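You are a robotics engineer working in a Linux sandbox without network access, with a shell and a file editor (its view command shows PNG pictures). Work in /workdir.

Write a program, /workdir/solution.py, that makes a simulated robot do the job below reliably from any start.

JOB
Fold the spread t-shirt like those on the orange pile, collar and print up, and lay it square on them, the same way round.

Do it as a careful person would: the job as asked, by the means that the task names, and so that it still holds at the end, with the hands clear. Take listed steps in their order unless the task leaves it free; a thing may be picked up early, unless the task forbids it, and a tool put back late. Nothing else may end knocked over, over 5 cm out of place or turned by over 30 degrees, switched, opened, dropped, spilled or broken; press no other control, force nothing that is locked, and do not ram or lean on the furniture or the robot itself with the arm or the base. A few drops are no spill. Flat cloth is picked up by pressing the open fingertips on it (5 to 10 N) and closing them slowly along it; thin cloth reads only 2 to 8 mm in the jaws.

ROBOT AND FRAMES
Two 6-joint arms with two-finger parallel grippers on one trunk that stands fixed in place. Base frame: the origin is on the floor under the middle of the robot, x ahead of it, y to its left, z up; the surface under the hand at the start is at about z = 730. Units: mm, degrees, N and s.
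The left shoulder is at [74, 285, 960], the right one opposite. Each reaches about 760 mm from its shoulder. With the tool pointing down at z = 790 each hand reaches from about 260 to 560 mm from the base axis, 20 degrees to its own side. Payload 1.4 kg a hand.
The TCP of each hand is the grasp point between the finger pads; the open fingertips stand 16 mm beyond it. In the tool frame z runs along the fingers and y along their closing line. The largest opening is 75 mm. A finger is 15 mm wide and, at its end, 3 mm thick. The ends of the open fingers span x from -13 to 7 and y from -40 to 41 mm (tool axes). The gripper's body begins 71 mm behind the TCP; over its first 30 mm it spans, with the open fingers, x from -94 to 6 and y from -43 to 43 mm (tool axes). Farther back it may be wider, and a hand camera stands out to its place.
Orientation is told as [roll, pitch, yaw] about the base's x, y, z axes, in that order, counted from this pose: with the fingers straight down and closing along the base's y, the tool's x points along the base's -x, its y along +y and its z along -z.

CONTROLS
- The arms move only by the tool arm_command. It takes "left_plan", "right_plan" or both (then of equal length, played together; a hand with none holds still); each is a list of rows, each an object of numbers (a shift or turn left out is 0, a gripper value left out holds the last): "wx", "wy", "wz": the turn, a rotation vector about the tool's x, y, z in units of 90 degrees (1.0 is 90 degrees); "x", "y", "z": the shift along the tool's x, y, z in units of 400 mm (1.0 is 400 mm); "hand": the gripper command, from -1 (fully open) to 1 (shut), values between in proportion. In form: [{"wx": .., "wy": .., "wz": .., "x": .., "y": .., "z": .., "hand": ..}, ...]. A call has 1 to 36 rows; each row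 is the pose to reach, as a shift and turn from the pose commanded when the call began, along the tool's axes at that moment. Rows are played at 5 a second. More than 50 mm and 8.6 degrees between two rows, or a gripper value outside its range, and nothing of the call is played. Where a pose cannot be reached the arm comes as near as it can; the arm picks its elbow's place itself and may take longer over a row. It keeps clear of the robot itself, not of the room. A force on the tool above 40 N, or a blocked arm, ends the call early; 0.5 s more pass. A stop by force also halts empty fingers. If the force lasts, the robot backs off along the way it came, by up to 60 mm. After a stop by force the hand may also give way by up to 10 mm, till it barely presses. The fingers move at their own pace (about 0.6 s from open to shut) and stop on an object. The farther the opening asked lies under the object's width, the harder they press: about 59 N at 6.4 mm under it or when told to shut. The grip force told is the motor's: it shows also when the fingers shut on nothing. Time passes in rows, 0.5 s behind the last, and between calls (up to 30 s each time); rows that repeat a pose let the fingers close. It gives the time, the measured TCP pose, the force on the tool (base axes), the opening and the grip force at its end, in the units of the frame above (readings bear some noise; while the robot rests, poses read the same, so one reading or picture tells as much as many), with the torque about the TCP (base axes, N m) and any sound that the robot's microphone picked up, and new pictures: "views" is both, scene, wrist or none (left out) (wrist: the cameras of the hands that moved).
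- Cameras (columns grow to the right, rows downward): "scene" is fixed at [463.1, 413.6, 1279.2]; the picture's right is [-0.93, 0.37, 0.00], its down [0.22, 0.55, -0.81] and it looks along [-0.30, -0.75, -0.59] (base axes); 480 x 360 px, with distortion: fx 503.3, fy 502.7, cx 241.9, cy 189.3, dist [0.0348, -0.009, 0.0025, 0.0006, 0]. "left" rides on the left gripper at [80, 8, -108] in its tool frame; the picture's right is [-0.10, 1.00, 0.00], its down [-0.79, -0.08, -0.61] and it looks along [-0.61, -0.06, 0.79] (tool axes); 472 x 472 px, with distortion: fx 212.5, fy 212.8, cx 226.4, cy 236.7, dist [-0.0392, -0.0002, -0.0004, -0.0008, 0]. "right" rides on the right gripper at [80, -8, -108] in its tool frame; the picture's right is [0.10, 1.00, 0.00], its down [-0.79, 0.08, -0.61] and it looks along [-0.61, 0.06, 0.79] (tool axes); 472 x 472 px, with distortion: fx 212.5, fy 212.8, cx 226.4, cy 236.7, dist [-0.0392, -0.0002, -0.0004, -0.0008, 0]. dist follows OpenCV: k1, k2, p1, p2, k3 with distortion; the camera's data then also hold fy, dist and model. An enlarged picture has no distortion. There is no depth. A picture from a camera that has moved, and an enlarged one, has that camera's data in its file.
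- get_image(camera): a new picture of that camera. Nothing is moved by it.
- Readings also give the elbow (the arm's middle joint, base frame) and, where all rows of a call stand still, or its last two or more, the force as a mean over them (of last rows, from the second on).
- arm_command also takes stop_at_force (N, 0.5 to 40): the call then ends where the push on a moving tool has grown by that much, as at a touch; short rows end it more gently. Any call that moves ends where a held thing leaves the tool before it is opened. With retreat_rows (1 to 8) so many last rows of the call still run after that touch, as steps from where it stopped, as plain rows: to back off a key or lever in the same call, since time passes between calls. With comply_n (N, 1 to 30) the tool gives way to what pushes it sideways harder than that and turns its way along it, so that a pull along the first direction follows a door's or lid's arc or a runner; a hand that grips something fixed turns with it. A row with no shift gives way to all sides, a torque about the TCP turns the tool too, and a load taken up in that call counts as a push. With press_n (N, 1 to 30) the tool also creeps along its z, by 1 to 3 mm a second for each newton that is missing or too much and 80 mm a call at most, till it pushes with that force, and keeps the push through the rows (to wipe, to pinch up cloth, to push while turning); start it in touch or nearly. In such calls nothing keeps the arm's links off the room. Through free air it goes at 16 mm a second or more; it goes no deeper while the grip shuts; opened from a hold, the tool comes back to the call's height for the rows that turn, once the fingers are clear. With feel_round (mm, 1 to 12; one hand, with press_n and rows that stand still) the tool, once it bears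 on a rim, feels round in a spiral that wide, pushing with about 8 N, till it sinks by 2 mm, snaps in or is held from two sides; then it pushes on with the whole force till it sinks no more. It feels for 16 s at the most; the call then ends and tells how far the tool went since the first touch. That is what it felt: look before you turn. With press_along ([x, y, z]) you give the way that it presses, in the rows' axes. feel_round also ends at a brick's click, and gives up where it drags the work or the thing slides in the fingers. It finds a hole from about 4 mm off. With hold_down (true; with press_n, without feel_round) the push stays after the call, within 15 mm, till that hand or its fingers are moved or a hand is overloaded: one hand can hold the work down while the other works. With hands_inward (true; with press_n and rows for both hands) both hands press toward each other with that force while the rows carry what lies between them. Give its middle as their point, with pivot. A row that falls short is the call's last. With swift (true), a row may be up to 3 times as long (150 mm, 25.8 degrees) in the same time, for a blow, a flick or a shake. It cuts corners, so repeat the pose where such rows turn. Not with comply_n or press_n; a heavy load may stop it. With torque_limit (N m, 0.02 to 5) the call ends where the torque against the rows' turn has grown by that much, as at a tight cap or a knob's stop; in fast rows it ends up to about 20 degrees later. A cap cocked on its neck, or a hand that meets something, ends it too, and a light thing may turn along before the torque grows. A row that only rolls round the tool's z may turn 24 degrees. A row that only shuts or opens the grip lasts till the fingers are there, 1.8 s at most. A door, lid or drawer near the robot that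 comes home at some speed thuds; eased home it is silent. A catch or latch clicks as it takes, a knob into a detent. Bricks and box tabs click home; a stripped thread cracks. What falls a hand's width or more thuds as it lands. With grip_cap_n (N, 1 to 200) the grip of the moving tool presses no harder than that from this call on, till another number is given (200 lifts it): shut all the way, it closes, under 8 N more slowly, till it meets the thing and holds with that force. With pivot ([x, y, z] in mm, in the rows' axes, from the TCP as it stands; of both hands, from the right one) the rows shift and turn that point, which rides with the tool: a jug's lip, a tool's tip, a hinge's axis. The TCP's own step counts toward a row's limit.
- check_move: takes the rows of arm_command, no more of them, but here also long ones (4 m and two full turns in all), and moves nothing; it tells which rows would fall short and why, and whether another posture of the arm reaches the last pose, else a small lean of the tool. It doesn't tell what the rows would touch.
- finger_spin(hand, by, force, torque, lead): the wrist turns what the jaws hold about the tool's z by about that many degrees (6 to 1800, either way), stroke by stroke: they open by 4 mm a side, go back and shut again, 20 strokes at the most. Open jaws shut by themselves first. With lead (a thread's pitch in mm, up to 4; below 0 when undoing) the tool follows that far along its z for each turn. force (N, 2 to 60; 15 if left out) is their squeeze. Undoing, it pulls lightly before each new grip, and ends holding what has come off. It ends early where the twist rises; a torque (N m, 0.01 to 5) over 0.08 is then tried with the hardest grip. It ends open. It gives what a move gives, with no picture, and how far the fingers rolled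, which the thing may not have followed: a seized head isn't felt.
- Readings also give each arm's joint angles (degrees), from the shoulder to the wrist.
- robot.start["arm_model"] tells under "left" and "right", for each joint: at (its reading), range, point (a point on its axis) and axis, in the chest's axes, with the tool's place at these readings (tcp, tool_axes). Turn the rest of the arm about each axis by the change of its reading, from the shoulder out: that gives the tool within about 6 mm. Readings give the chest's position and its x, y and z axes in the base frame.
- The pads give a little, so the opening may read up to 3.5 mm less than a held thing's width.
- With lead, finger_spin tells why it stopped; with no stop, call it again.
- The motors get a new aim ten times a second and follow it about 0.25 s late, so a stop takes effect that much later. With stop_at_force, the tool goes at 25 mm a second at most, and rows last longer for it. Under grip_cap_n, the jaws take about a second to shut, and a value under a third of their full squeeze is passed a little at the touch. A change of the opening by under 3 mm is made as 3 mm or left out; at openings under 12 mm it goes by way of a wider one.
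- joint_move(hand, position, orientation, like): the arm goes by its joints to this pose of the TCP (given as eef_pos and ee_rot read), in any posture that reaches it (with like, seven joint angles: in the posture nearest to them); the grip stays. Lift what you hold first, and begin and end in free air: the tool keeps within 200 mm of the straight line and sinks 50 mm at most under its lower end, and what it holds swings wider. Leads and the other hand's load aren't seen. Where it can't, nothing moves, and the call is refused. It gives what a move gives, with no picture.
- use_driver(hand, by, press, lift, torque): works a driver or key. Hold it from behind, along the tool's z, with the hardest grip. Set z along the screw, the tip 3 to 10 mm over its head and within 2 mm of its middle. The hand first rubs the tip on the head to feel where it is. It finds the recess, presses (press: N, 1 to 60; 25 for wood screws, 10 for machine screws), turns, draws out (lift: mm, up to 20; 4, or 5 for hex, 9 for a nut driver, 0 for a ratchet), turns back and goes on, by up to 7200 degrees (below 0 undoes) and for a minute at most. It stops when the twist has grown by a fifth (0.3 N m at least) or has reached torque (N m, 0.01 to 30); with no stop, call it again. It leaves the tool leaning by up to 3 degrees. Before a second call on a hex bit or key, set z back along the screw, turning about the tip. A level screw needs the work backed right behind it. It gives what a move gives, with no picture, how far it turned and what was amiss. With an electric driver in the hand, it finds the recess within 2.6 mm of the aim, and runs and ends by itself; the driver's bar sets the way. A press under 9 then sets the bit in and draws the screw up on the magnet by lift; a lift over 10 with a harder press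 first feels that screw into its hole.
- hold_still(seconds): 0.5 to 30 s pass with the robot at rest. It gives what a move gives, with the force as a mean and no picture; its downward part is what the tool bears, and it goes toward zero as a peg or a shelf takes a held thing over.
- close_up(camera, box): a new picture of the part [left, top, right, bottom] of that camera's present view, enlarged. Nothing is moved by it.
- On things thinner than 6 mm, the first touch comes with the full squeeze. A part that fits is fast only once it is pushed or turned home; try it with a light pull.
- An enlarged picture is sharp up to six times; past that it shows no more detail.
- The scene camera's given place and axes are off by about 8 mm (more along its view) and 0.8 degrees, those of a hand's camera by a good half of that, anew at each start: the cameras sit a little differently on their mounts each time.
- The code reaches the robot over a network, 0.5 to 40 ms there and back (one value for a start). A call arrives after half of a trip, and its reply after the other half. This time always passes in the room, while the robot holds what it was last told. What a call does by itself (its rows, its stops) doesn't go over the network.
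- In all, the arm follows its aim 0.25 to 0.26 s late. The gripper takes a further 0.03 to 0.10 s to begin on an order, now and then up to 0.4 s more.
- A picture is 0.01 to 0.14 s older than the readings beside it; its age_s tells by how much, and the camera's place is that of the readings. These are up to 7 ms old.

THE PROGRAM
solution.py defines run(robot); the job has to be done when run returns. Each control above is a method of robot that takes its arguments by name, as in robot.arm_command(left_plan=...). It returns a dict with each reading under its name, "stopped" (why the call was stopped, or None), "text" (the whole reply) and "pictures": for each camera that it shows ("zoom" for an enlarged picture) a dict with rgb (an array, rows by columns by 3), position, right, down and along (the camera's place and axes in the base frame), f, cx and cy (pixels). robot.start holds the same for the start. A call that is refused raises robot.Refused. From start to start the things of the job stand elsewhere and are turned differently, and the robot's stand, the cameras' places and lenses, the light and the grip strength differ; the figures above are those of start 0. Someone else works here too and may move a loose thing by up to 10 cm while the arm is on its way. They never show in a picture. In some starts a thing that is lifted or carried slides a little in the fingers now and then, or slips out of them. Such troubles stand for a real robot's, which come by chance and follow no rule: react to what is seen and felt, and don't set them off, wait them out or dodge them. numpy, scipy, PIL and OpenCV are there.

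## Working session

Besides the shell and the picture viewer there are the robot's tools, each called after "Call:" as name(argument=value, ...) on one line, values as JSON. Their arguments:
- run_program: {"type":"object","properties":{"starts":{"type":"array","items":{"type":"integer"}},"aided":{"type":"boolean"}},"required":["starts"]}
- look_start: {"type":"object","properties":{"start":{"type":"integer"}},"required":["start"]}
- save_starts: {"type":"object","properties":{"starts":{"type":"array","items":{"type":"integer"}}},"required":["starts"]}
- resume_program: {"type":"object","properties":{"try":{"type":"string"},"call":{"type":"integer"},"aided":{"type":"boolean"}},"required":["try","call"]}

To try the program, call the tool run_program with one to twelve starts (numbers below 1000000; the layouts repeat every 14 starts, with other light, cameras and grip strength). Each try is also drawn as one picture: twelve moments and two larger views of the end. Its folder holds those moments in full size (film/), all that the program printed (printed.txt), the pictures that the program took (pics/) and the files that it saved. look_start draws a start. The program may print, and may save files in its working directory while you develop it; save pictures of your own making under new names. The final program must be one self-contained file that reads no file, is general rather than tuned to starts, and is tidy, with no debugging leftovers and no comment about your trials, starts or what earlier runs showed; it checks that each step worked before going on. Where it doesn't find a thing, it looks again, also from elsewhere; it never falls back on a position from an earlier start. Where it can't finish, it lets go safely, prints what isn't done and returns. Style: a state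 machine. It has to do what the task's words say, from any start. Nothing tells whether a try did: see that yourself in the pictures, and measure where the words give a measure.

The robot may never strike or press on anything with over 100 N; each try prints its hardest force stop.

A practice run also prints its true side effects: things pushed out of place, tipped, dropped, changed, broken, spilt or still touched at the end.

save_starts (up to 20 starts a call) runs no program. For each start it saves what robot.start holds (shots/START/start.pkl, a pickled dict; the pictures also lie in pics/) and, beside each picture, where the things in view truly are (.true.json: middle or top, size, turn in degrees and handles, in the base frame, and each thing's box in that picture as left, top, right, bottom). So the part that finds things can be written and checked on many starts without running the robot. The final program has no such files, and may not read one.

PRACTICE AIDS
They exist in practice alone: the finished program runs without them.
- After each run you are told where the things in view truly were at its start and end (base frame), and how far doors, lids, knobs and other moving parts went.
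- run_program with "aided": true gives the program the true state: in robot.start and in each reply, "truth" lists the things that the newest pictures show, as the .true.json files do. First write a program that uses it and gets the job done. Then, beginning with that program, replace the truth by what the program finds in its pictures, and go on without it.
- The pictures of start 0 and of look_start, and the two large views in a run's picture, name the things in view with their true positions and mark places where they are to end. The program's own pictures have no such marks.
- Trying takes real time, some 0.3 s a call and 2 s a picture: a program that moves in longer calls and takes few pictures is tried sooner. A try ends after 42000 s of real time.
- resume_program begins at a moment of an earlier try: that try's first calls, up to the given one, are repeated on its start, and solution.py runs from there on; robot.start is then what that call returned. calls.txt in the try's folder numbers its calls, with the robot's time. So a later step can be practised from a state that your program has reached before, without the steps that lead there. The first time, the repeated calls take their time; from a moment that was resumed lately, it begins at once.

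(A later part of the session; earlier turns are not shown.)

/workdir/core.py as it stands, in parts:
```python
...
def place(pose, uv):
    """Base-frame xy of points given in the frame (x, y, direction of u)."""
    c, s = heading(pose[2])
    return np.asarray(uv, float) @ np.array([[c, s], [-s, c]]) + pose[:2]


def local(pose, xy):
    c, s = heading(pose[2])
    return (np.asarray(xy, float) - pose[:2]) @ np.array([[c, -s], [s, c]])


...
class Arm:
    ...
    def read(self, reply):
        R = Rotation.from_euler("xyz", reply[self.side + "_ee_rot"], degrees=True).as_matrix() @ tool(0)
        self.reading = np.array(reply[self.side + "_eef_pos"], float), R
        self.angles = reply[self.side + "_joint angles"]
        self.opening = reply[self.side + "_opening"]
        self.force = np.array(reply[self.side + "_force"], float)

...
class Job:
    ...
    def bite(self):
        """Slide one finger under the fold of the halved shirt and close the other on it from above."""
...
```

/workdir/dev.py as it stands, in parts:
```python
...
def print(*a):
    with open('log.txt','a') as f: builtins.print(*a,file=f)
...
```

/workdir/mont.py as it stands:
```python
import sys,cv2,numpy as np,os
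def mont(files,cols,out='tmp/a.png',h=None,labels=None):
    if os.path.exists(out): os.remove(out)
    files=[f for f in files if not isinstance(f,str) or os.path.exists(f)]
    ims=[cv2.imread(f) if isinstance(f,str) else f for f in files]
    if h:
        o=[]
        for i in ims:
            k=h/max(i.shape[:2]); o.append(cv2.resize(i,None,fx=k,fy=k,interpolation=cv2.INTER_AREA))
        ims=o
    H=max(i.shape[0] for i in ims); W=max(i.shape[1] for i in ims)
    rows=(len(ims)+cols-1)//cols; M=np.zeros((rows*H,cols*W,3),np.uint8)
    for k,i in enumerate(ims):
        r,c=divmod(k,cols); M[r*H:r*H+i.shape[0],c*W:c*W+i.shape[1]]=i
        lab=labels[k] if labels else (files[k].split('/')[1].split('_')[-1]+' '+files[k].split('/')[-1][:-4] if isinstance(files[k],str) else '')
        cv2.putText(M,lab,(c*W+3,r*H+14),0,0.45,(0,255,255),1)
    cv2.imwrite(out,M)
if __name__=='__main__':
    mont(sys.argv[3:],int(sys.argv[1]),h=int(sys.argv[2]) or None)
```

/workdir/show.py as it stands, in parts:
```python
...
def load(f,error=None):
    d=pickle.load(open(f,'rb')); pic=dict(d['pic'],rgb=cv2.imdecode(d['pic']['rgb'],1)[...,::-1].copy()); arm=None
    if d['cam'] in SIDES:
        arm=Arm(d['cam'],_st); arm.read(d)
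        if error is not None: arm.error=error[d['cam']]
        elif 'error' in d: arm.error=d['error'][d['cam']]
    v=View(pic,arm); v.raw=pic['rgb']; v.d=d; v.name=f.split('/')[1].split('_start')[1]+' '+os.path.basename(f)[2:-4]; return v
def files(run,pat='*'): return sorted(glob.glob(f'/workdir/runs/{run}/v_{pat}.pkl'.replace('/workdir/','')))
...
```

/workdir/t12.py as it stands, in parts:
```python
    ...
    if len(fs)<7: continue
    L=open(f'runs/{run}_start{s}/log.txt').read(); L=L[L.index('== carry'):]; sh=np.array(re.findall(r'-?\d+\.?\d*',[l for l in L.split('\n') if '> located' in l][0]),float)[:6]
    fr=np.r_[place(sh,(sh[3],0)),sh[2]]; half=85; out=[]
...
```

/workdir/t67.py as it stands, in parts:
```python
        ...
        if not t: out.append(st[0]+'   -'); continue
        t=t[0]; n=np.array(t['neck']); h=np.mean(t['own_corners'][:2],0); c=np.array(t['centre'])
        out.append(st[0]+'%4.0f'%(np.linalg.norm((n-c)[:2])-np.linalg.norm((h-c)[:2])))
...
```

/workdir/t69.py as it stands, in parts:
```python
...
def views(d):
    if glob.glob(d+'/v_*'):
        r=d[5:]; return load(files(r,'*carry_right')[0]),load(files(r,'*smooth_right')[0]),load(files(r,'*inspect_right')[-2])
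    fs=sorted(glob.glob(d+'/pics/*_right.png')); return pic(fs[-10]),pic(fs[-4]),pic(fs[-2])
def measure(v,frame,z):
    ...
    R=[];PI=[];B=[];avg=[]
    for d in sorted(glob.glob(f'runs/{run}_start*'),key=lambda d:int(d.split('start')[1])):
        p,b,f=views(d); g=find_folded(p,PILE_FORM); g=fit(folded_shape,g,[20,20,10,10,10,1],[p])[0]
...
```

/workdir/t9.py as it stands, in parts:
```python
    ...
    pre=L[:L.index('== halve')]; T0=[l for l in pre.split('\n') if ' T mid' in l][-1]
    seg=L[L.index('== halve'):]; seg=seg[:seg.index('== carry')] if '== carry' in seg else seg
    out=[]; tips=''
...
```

View /workdir/tmp/a1.png

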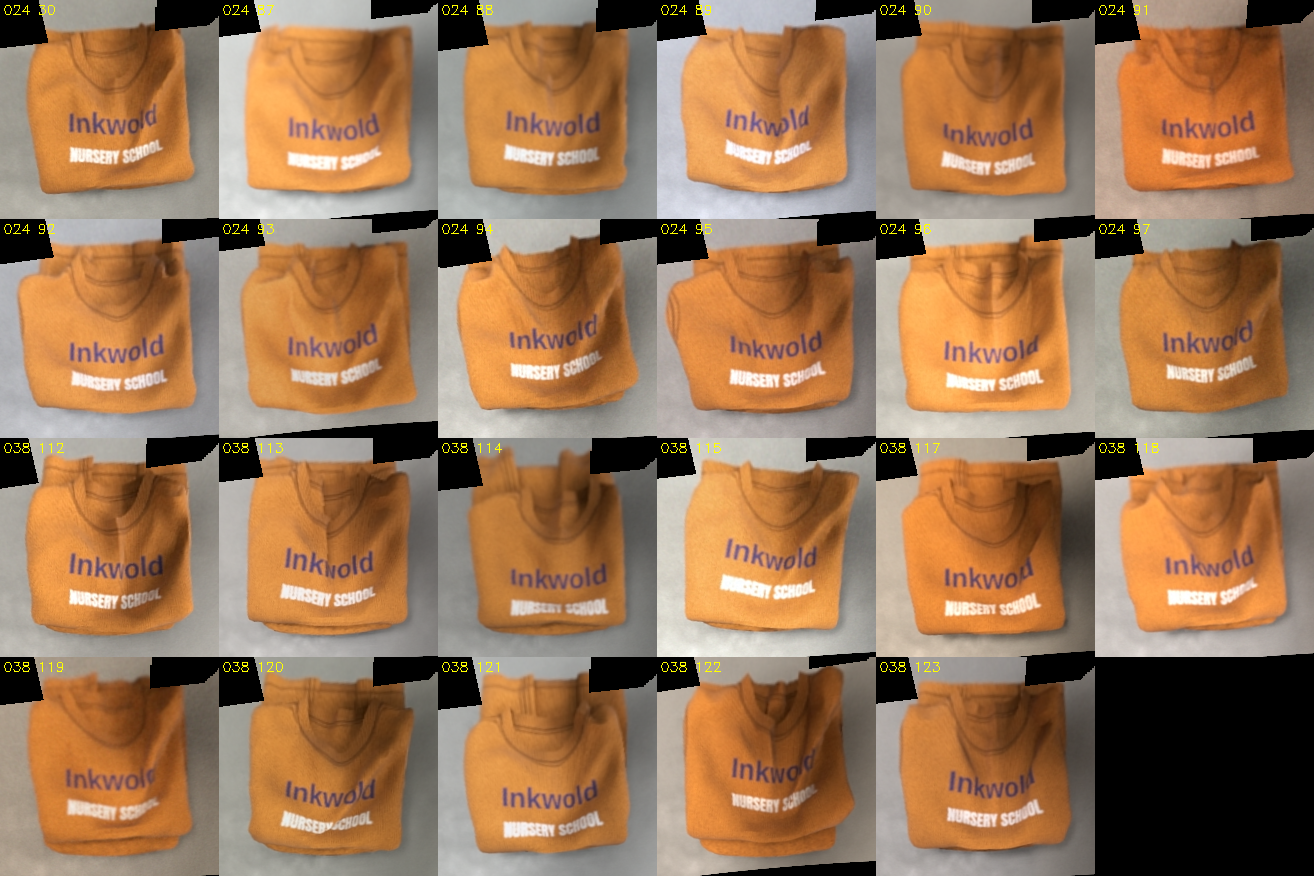

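View /workdir/tmp/a.png

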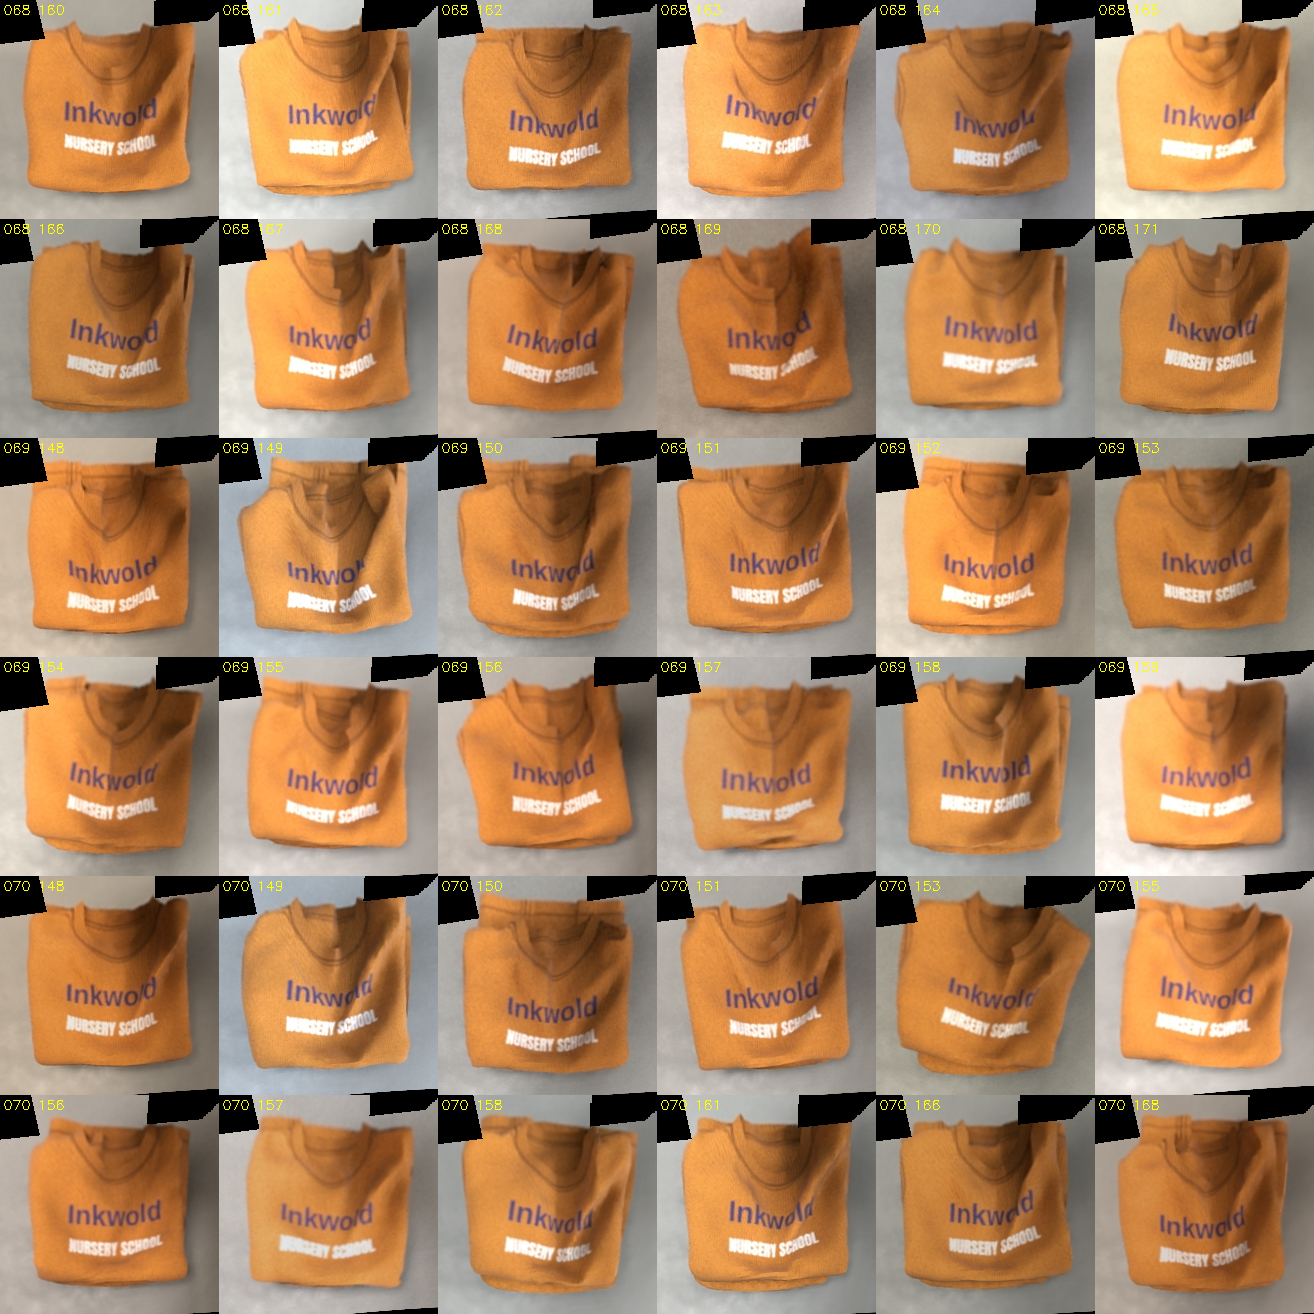

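```bash
cd /workdir && cat exp.py | head -70; for r in 028 029 030 031 032; do grep -m1 variant runs/${r}_start89/log.txt; ls runs/${r}_start89/*.pkl | xargs -n1 basename | tr '\n' ' '; echo; done
```

```text
"""Variants by run number, for resumed tries."""
import os,re,core
from core import *
BASE={k:getattr(core,k) for k in ('CARRYING','LAYING','STROKES','TRAIL','BITE_SLIDE')}
def carry(r1,r2,r3,h=140): return dict(CARRYING=[((-105,-160),35,.1,35),((-125,-45),50,.55,(35+r1)/2+5),((-80,7),h*.8,.95,r1),((-20,7),h,1,r2)],
        LAYING=[((-124,7),h-55,r3),((-59,7),55,max(r3,12)),((-20,7),26,35),((0,7),18,40)])
NO=dict(STROKES=[])
def both(*st): return [x for (u,v),d in st for x in (((u,v),d),((u,-v),-d))]
V={33:dict(STROKES=both(((125,10),90),((100,15),115))),
   34:dict(STROKES=both(((110,10),90))+[((55,52),90)]),
   35:dict(STROKES=both(((110,10),90))+[((105,55),170),((105,-55),-170)]),
   36:dict(),
   }
def vary(start):
    n=int(re.search(r'(\d+)_',os.path.basename(os.getcwd())).group(1))
    for k,x in {**BASE,**V.get(n,{})}.items(): setattr(core,k,x)
    return n,V.get(n)

import cv2,wrap as W
def zoom(job,cam,point,half,name):
    v=job.hands.look(cam)[0]; c=v.pixels(np.array([point[:2]],float),point[2])[0]; r=half*v.lens[0,0]/np.linalg.norm(np.array(point)-v.origin)
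    h,w=v.hidden.shape
    box=[int(max(c[0]-r,0)),int(max(c[1]-r*.75,0)),int(min(c[0]+r,w)),int(min(c[1]+r*.75,h))]
    try: rep=job.hands.robot.r.close_up(camera=cam,box=box); cv2.imwrite(name+'.png',rep['pictures']['zoom']['rgb'][...,::-1])
    except Exception as e: W.log('zoom',e)
def lowview(job,side,point,yaw,tilt,dist,name):
    arm=job.arms[side]; R=tool(yaw)@turn([0,-tilt,0]); p=np.array(point)-R@(unit(np.array([-0.35,0,1.0]))*dist+CAMERA)
    if not arm.reaches(p,R) or (p+R@FINGERTIP)[2]<800: W.log('no view',name,p); return
    job.hands.go({side:raised((p,R),60)}); job.hands.go({side:(p,R)},rest=1); zoom(job,side,point,125,name)
    job.hands.go({side:raised((p,R),60)})
def views(job,tag):
    m=at(job.middle(),745) if job.shape is folded_shape else at(place(job.shirt,(70,0)),740)
    zoom(job,'scene',m,130,tag+'_scene')
    if job.shape is folded_shape:
        lowview(job,'left',m,-90,45,330,tag+'_collar'); job.hands.go({'left':PARK['left']})
    else:
        lowview(job,'right',m,90,45,330,tag+'_collar'); job.hands.go({'right':PARK['right']})
def look_only(job):
    views(job,'bundle'); return None
V[37]=dict()
def look_first(job):
    job.locate(job.without_pile(job.overview(job.middle())), [20, 20, 5, 8, 8, 20, 20]); job.hands.go({'left':PARK['left']}); views(job,'strip'); return ORIG['halve'](job)
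def look_only(job):
    job.hands.go({'right':PARK['right']}); views(job,'bundle')
    job.look_at({"right": (at(place(job.shirt, (DEPTH / 2, 0)), CLOTH), 0, 290)}); zoom(job,'right',at(job.middle(),745),140,'bundle_near'); return None
HOOK={37:dict(halve=look_first,carry=look_only)}
ORIG={k:getattr(Job,k) for k in dir(Job) if not k.startswith('__')}
_vary=vary
def vary(start):
    n,v=_vary(start)
    for k,f in {**ORIG,**HOOK.get(n,{})}.items(): setattr(Job,k,f)
    return n,v
variant (28, {'STROKES': [], 'CARRYING': [((-105, -160), 35, 0.1, 35), ((-125, -45), 50, 0.55, 30.0), ((-80, 7), 112.0, 0.95, 15), ((-20, 7), 140, 1, 15)], 'LAYING': [((-124, 7), 85, 20), ((-59, 7), 55, 20), ((-20, 7), 26, 35), ((0, 7), 18, 40)]})
state_01_carry.pkl state_02_smooth.pkl state_03_inspect.pkl trace.pkl v_000_carry_right.pkl v_001_carry_right.pkl v_002_carry_right.pkl v_003_carry_right.pkl v_004_carry_right.pkl v_005_carry_right.pkl v_006_carry_right.pkl v_007_carry_right.pkl v_008_carry_scene.pkl v_009_carry_right.pkl v_010_carry_scene.pkl v_011_smooth_right.pkl v_012_smooth_right.pkl v_013_inspect_right.pkl v_014_inspect_right.pkl v_015_inspect_scene.pkl 
variant (29, {'STROKES': []})
state_01_carry.pkl state_02_smooth.pkl state_03_inspect.pkl trace.pkl v_000_carry_right.pkl v_001_carry_right.pkl v_002_carry_right.pkl v_003_carry_right.pkl v_004_carry_right.pkl v_005_carry_right.pkl v_006_carry_right.pkl v_007_carry_right.pkl v_008_carry_scene.pkl v_009_carry_right.pkl v_010_carry_scene.pkl v_011_smooth_right.pkl v_012_smooth_right.pkl v_013_inspect_right.pkl v_014_inspect_right.pkl v_015_inspect_scene.pkl 
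variant (30, {'STROKES': [], 'CARRYING': [((-105, -160), 35, 0.1, 35), ((-125, -45), 50, 0.55, 36.5), ((-80, 7), 112.0, 0.95, 28), ((-20, 7), 140, 1, 28)], 'LAYING': [((-124, 7), 85, 30), ((-59, 7), 55, 30), ((-20, 7), 26, 35), ((0, 7), 18, 40)]})
state_01_carry.pkl state_02_smooth.pkl state_03_inspect.pkl trace.pkl v_000_carry_right.pkl v_001_carry_right.pkl v_002_carry_right.pkl v_003_carry_right.pkl v_004_carry_right.pkl v_005_carry_right.pkl v_006_carry_right.pkl v_007_carry_right.pkl v_008_carry_scene.pkl v_009_carry_right.pkl v_010_carry_scene.pkl v_011_smooth_right.pkl v_012_smooth_right.pkl v_013_inspect_right.pkl v_014_inspect_right.pkl v_015_inspect_scene.pkl 
variant (31, {'STROKES': [], 'CARRYING': [((-105, -160), 35, 0.1, 35), ((-125, -45), 50, 0.55, 30.0), ((-80, 7), 96.0, 0.95, 15), ((-20, 7), 120, 1, 15)], 'LAYING': [((-124, 7), 65, 20), ((-59, 7), 55, 20), ((-20, 7), 26, 35), ((0, 7), 18, 40)]})
state_01_carry.pkl state_02_smooth.pkl state_03_inspect.pkl trace.pkl v_000_carry_right.pkl v_001_carry_right.pkl v_002_carry_right.pkl v_003_carry_right.pkl v_004_carry_right.pkl v_005_carry_right.pkl v_006_carry_right.pkl v_007_carry_right.pkl v_008_carry_scene.pkl v_009_carry_right.pkl v_010_carry_scene.pkl v_011_smooth_right.pkl v_012_smooth_right.pkl v_013_inspect_right.pkl v_014_inspect_right.pkl v_015_inspect_scene.pkl 
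variant (32, {'STROKES': [], 'CARRYING': [((-105, -160), 35, 0.1, 35), ((-140, -40), 40, 0.55, 30), ((-135, 35), 60, 0.95, 25), ((-80, 30), 112, 1, 15), ((-20, 7), 140, 1, 15)], 'LAYING': [((-124, 7), 85, 20), ((-59, 7), 55, 20), ((-20, 7), 26, 35), ((0, 7), 18, 40)]})
state_01_carry.pkl state_02_smooth.pkl state_03_inspect.pkl trace.pkl v_000_carry_right.pkl v_001_carry_right.pkl v_002_carry_right.pkl v_003_carry_right.pkl v_004_carry_right.pkl v_005_carry_right.pkl v_006_carry_right.pkl v_007_carry_right.pkl v_008_carry_scene.pkl v_009_carry_right.pkl v_010_carry_scene.pkl v_011_smooth_right.pkl v_012_smooth_right.pkl v_013_inspect_right.pkl v_014_inspect_right.pkl v_015_inspect_scene.pkl 
```

```bash
cd /workdir && python - <<'EOF'
from show import *
ims=[];lab=[]
for r in ('029','028','030','031','032'):
    d=r+'_start89'
    for k in (2,7,9,11):
        v=load(files(d,'%03d*'%k)[0]); ims.append(cv2.resize(v.raw[30:270,90:370,::-1],None,fx=1.1,fy=1.1)); lab.append(r+' %d'%k)
mont(ims,4,labels=lab)
EOF
```

```text
(no output)
```

View /workdir/tmp/a.png

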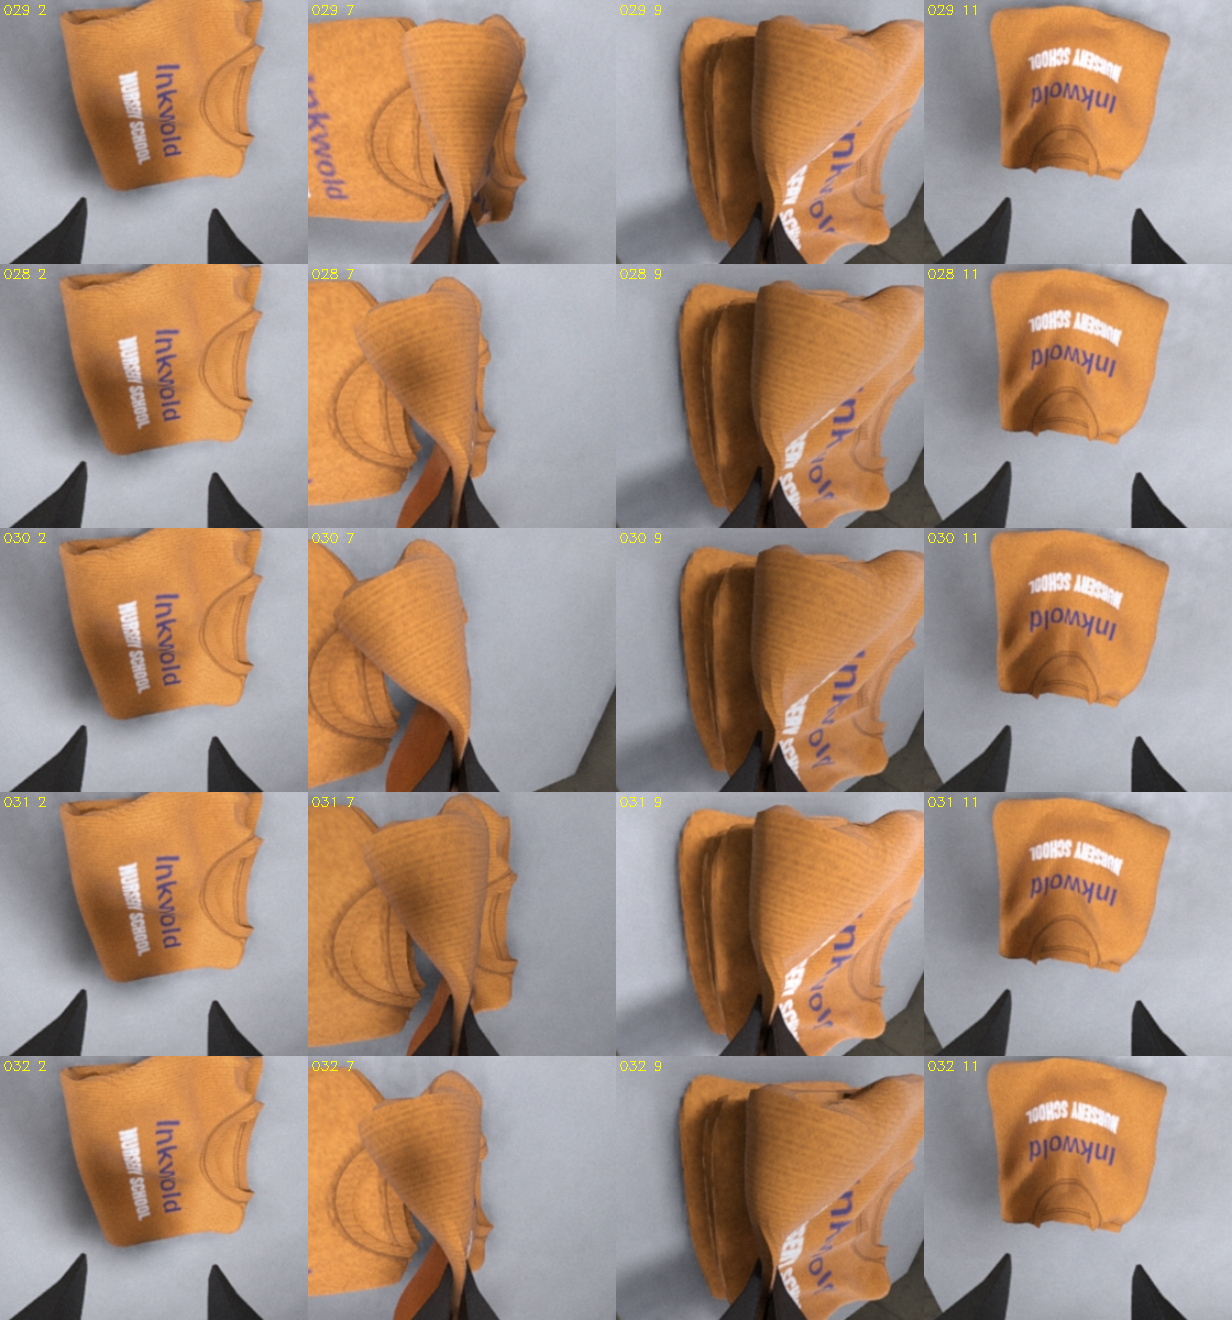

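```bash
cd /workdir && cat > t72.py <<'EOF'
# final skew against the bite's place (aided runs)
import sys,glob,re,pickle,numpy as np,cv2
from core import *
from show import load,files
from t69 import measure
np.set_printoptions(precision=2,suppress=True,linewidth=200)
def nums(l): return np.array(re.findall(r'-?\d+\.?\d*(?:e[-+]\d+)?',l),float)
rows=[]
for run in sys.argv[1:]:
  for d in sorted(glob.glob(f'runs/{run}_start*')):
    r=d[5:]; C=files(r,'*carry_right'); S=files(r,'*smooth_right'); I=files(r,'*inspect_right')
    if len(C)!=7 or not I: continue
    L=open(d+'/log.txt').read().split('\n'); i=[k for k,l in enumerate(L) if l.startswith('== carry')][-1]
    loc=nums([l for l in L[i:] if '> located' in l][0])[:6]; pile=nums([l for l in L[i:] if '> pile [' in l][0])[:6]; bite=nums([l for l in L[i:] if '> bite' in l][0]); tr=nums([l for l in L[i:] if '> tracked' in l][0])
    b=load(C[2]); t=[t for t in b.d['truth'] if 'neck' in t][0]; cm=local(loc,t['centre'][:2]); nk=local(loc,t['neck'][:2]); hm=local(loc,np.mean(t['own_corners'][:2],0)[:2])
    mb,_=measure(b,loc[:3],760)
    s=load(S[0]); ml,_=measure(s,pile[:3],812)
    laid=nums([l for l in L[i:] if '> laid' in l][0])[:6]
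    ts=[t for t in s.d['truth'] if 'neck' in t][0]; cs=local(pile,ts['centre'][:2])
    sidel=np.degrees((ml[3:7]+ml[7:11])[[2,3]].mean()/2-(ml[3:7]+ml[7:11])[[0,1]].mean()/2)/78
    fb=np.degrees((mb[14]-mb[16])/120); fl=np.degrees((ml[14]-ml[16])/120)
    TR=4
    rows.append(dict(name=r,bite_v=bite[1],bite_u=bite[0],trk=(place(np.r_[0,0,-loc[2]],tr[:2]))[1],cm_v=cm[1],neck_v=nk[1],hem_v=hm[1],b_print=mb[0],b_printv=mb[2],b_fold=fb,b_foldmid=(mb[6]+mb[10])/2,l_cm=cs[1],l_print=ml[0],l_fold=fl,l_side=sidel,l_fit=laid[2]))
K=[k for k in rows[0] if k!='name']; X=np.array([[r[k] for k in K] for r in rows])
pickle.dump((K,X,[r['name'] for r in rows]),open('tmp/t72.pkl','wb'))
print(' '*12,*['%9s'%k for k in K])
print('mean        ',*['%9.1f'%x for x in np.nanmean(X,0)]); print('sd          ',*['%9.1f'%x for x in np.nanstd(X,0)])
ok=~np.isnan(X).any(1); X=X[ok]
for y in ('l_fit','l_side','l_fold','l_print','l_cm'): print('%-12s'%y,*['%9.2f'%np.corrcoef(X[:,i],X[:,K.index(y)])[0,1] for i in range(len(K))])
print(len(X))
EOF
python t72.py 066 067 068 069 070
```

```text
                bite_v    bite_u       trk      cm_v    neck_v     hem_v   b_print  b_printv    b_fold b_foldmid      l_cm   l_print    l_fold    l_side     l_fit
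mean               2.9      18.1       1.9       0.8       7.3       4.6      -3.0     -20.4       5.1      -6.7      -1.5      -0.8       0.5      -1.3      13.8
sd                 1.6       0.8       1.9       4.9       7.1       9.8       8.1      13.0       5.9       4.5       7.2       4.1       1.8       3.2      64.3
l_fit             0.10     -0.02      0.08      0.00      0.14     -0.14     -0.01      0.13      0.21     -0.31      0.09      0.31     -0.05     -0.35      1.00
l_side           -0.14     -0.25     -0.10     -0.04      0.16      0.00     -0.00      0.15     -0.23     -0.05     -0.07     -0.73      0.49      1.00     -0.35
l_fold           -0.11     -0.11      0.25      0.11      0.11     -0.01     -0.10      0.26     -0.05      0.05     -0.16     -0.52      1.00      0.49     -0.05
l_print           0.06      0.15     -0.00      0.06      0.04      0.06      0.09     -0.14      0.05     -0.04      0.13      1.00     -0.52     -0.73      0.31
l_cm             -0.07     -0.11      0.36      0.17      0.18      0.30     -0.08     -0.01     -0.05     -0.19      1.00      0.13     -0.16     -0.07      0.09
60
```

```bash
cd /workdir; ls; wc -l solution.py p*.py
```

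```text
__pycache__
build.sh
cal.py
cal2.py
cal3.py
core.py
dev.py
exp.py
final.py
final_solution.py
kin.py
layvar.py
mock.py
mont.py
p1_head.py
p2_arm.py
p3_vision.py
p4_motion.py
p5_job.py
per.py
pics
rel.py
res.py
runs
shots
show.py
solution.py
stage.py
start0
t1.py
t10.py
t10f.py
t11.py
t12.py
t13.py
t14.py
t15.py
t16.py
t17.py
t18.py
t19.py
t2.py
t20.py
t21.py
t22.py
t23.py
t24.py
t25.py
t26.py
t27.py
t28.py
t29.py
t3.py
t30.py
t31.py
t32.py
t33.py
t34.py
t35.py
t36.py
t37.py
t38.py
t39.py
t4.py
t40.py
t41.py
t42.py
t43.py
t44.py
t45.py
t46.py
t47.py
t48.py
t49.py
t5.py
t50.py
t51.py
t52.py
t53.py
t54.py
t55.py
t56.py
t57.py
t58.py
t59.py
t6.py
t60.py
t61.py
t62.py
t63.py
t64.py
t65.py
t66.py
t67.py
t68.py
t69.py
t7.py
t70.py
t71.py
t72.py
t8.py
t9.py
tmp
vis.py
wrap.py
  1256 solution.py
    90 p1_head.py
   166 p2_arm.py
   272 p3_vision.py
   111 p4_motion.py
   647 p5_job.py
    60 per.py
  2602 total
```

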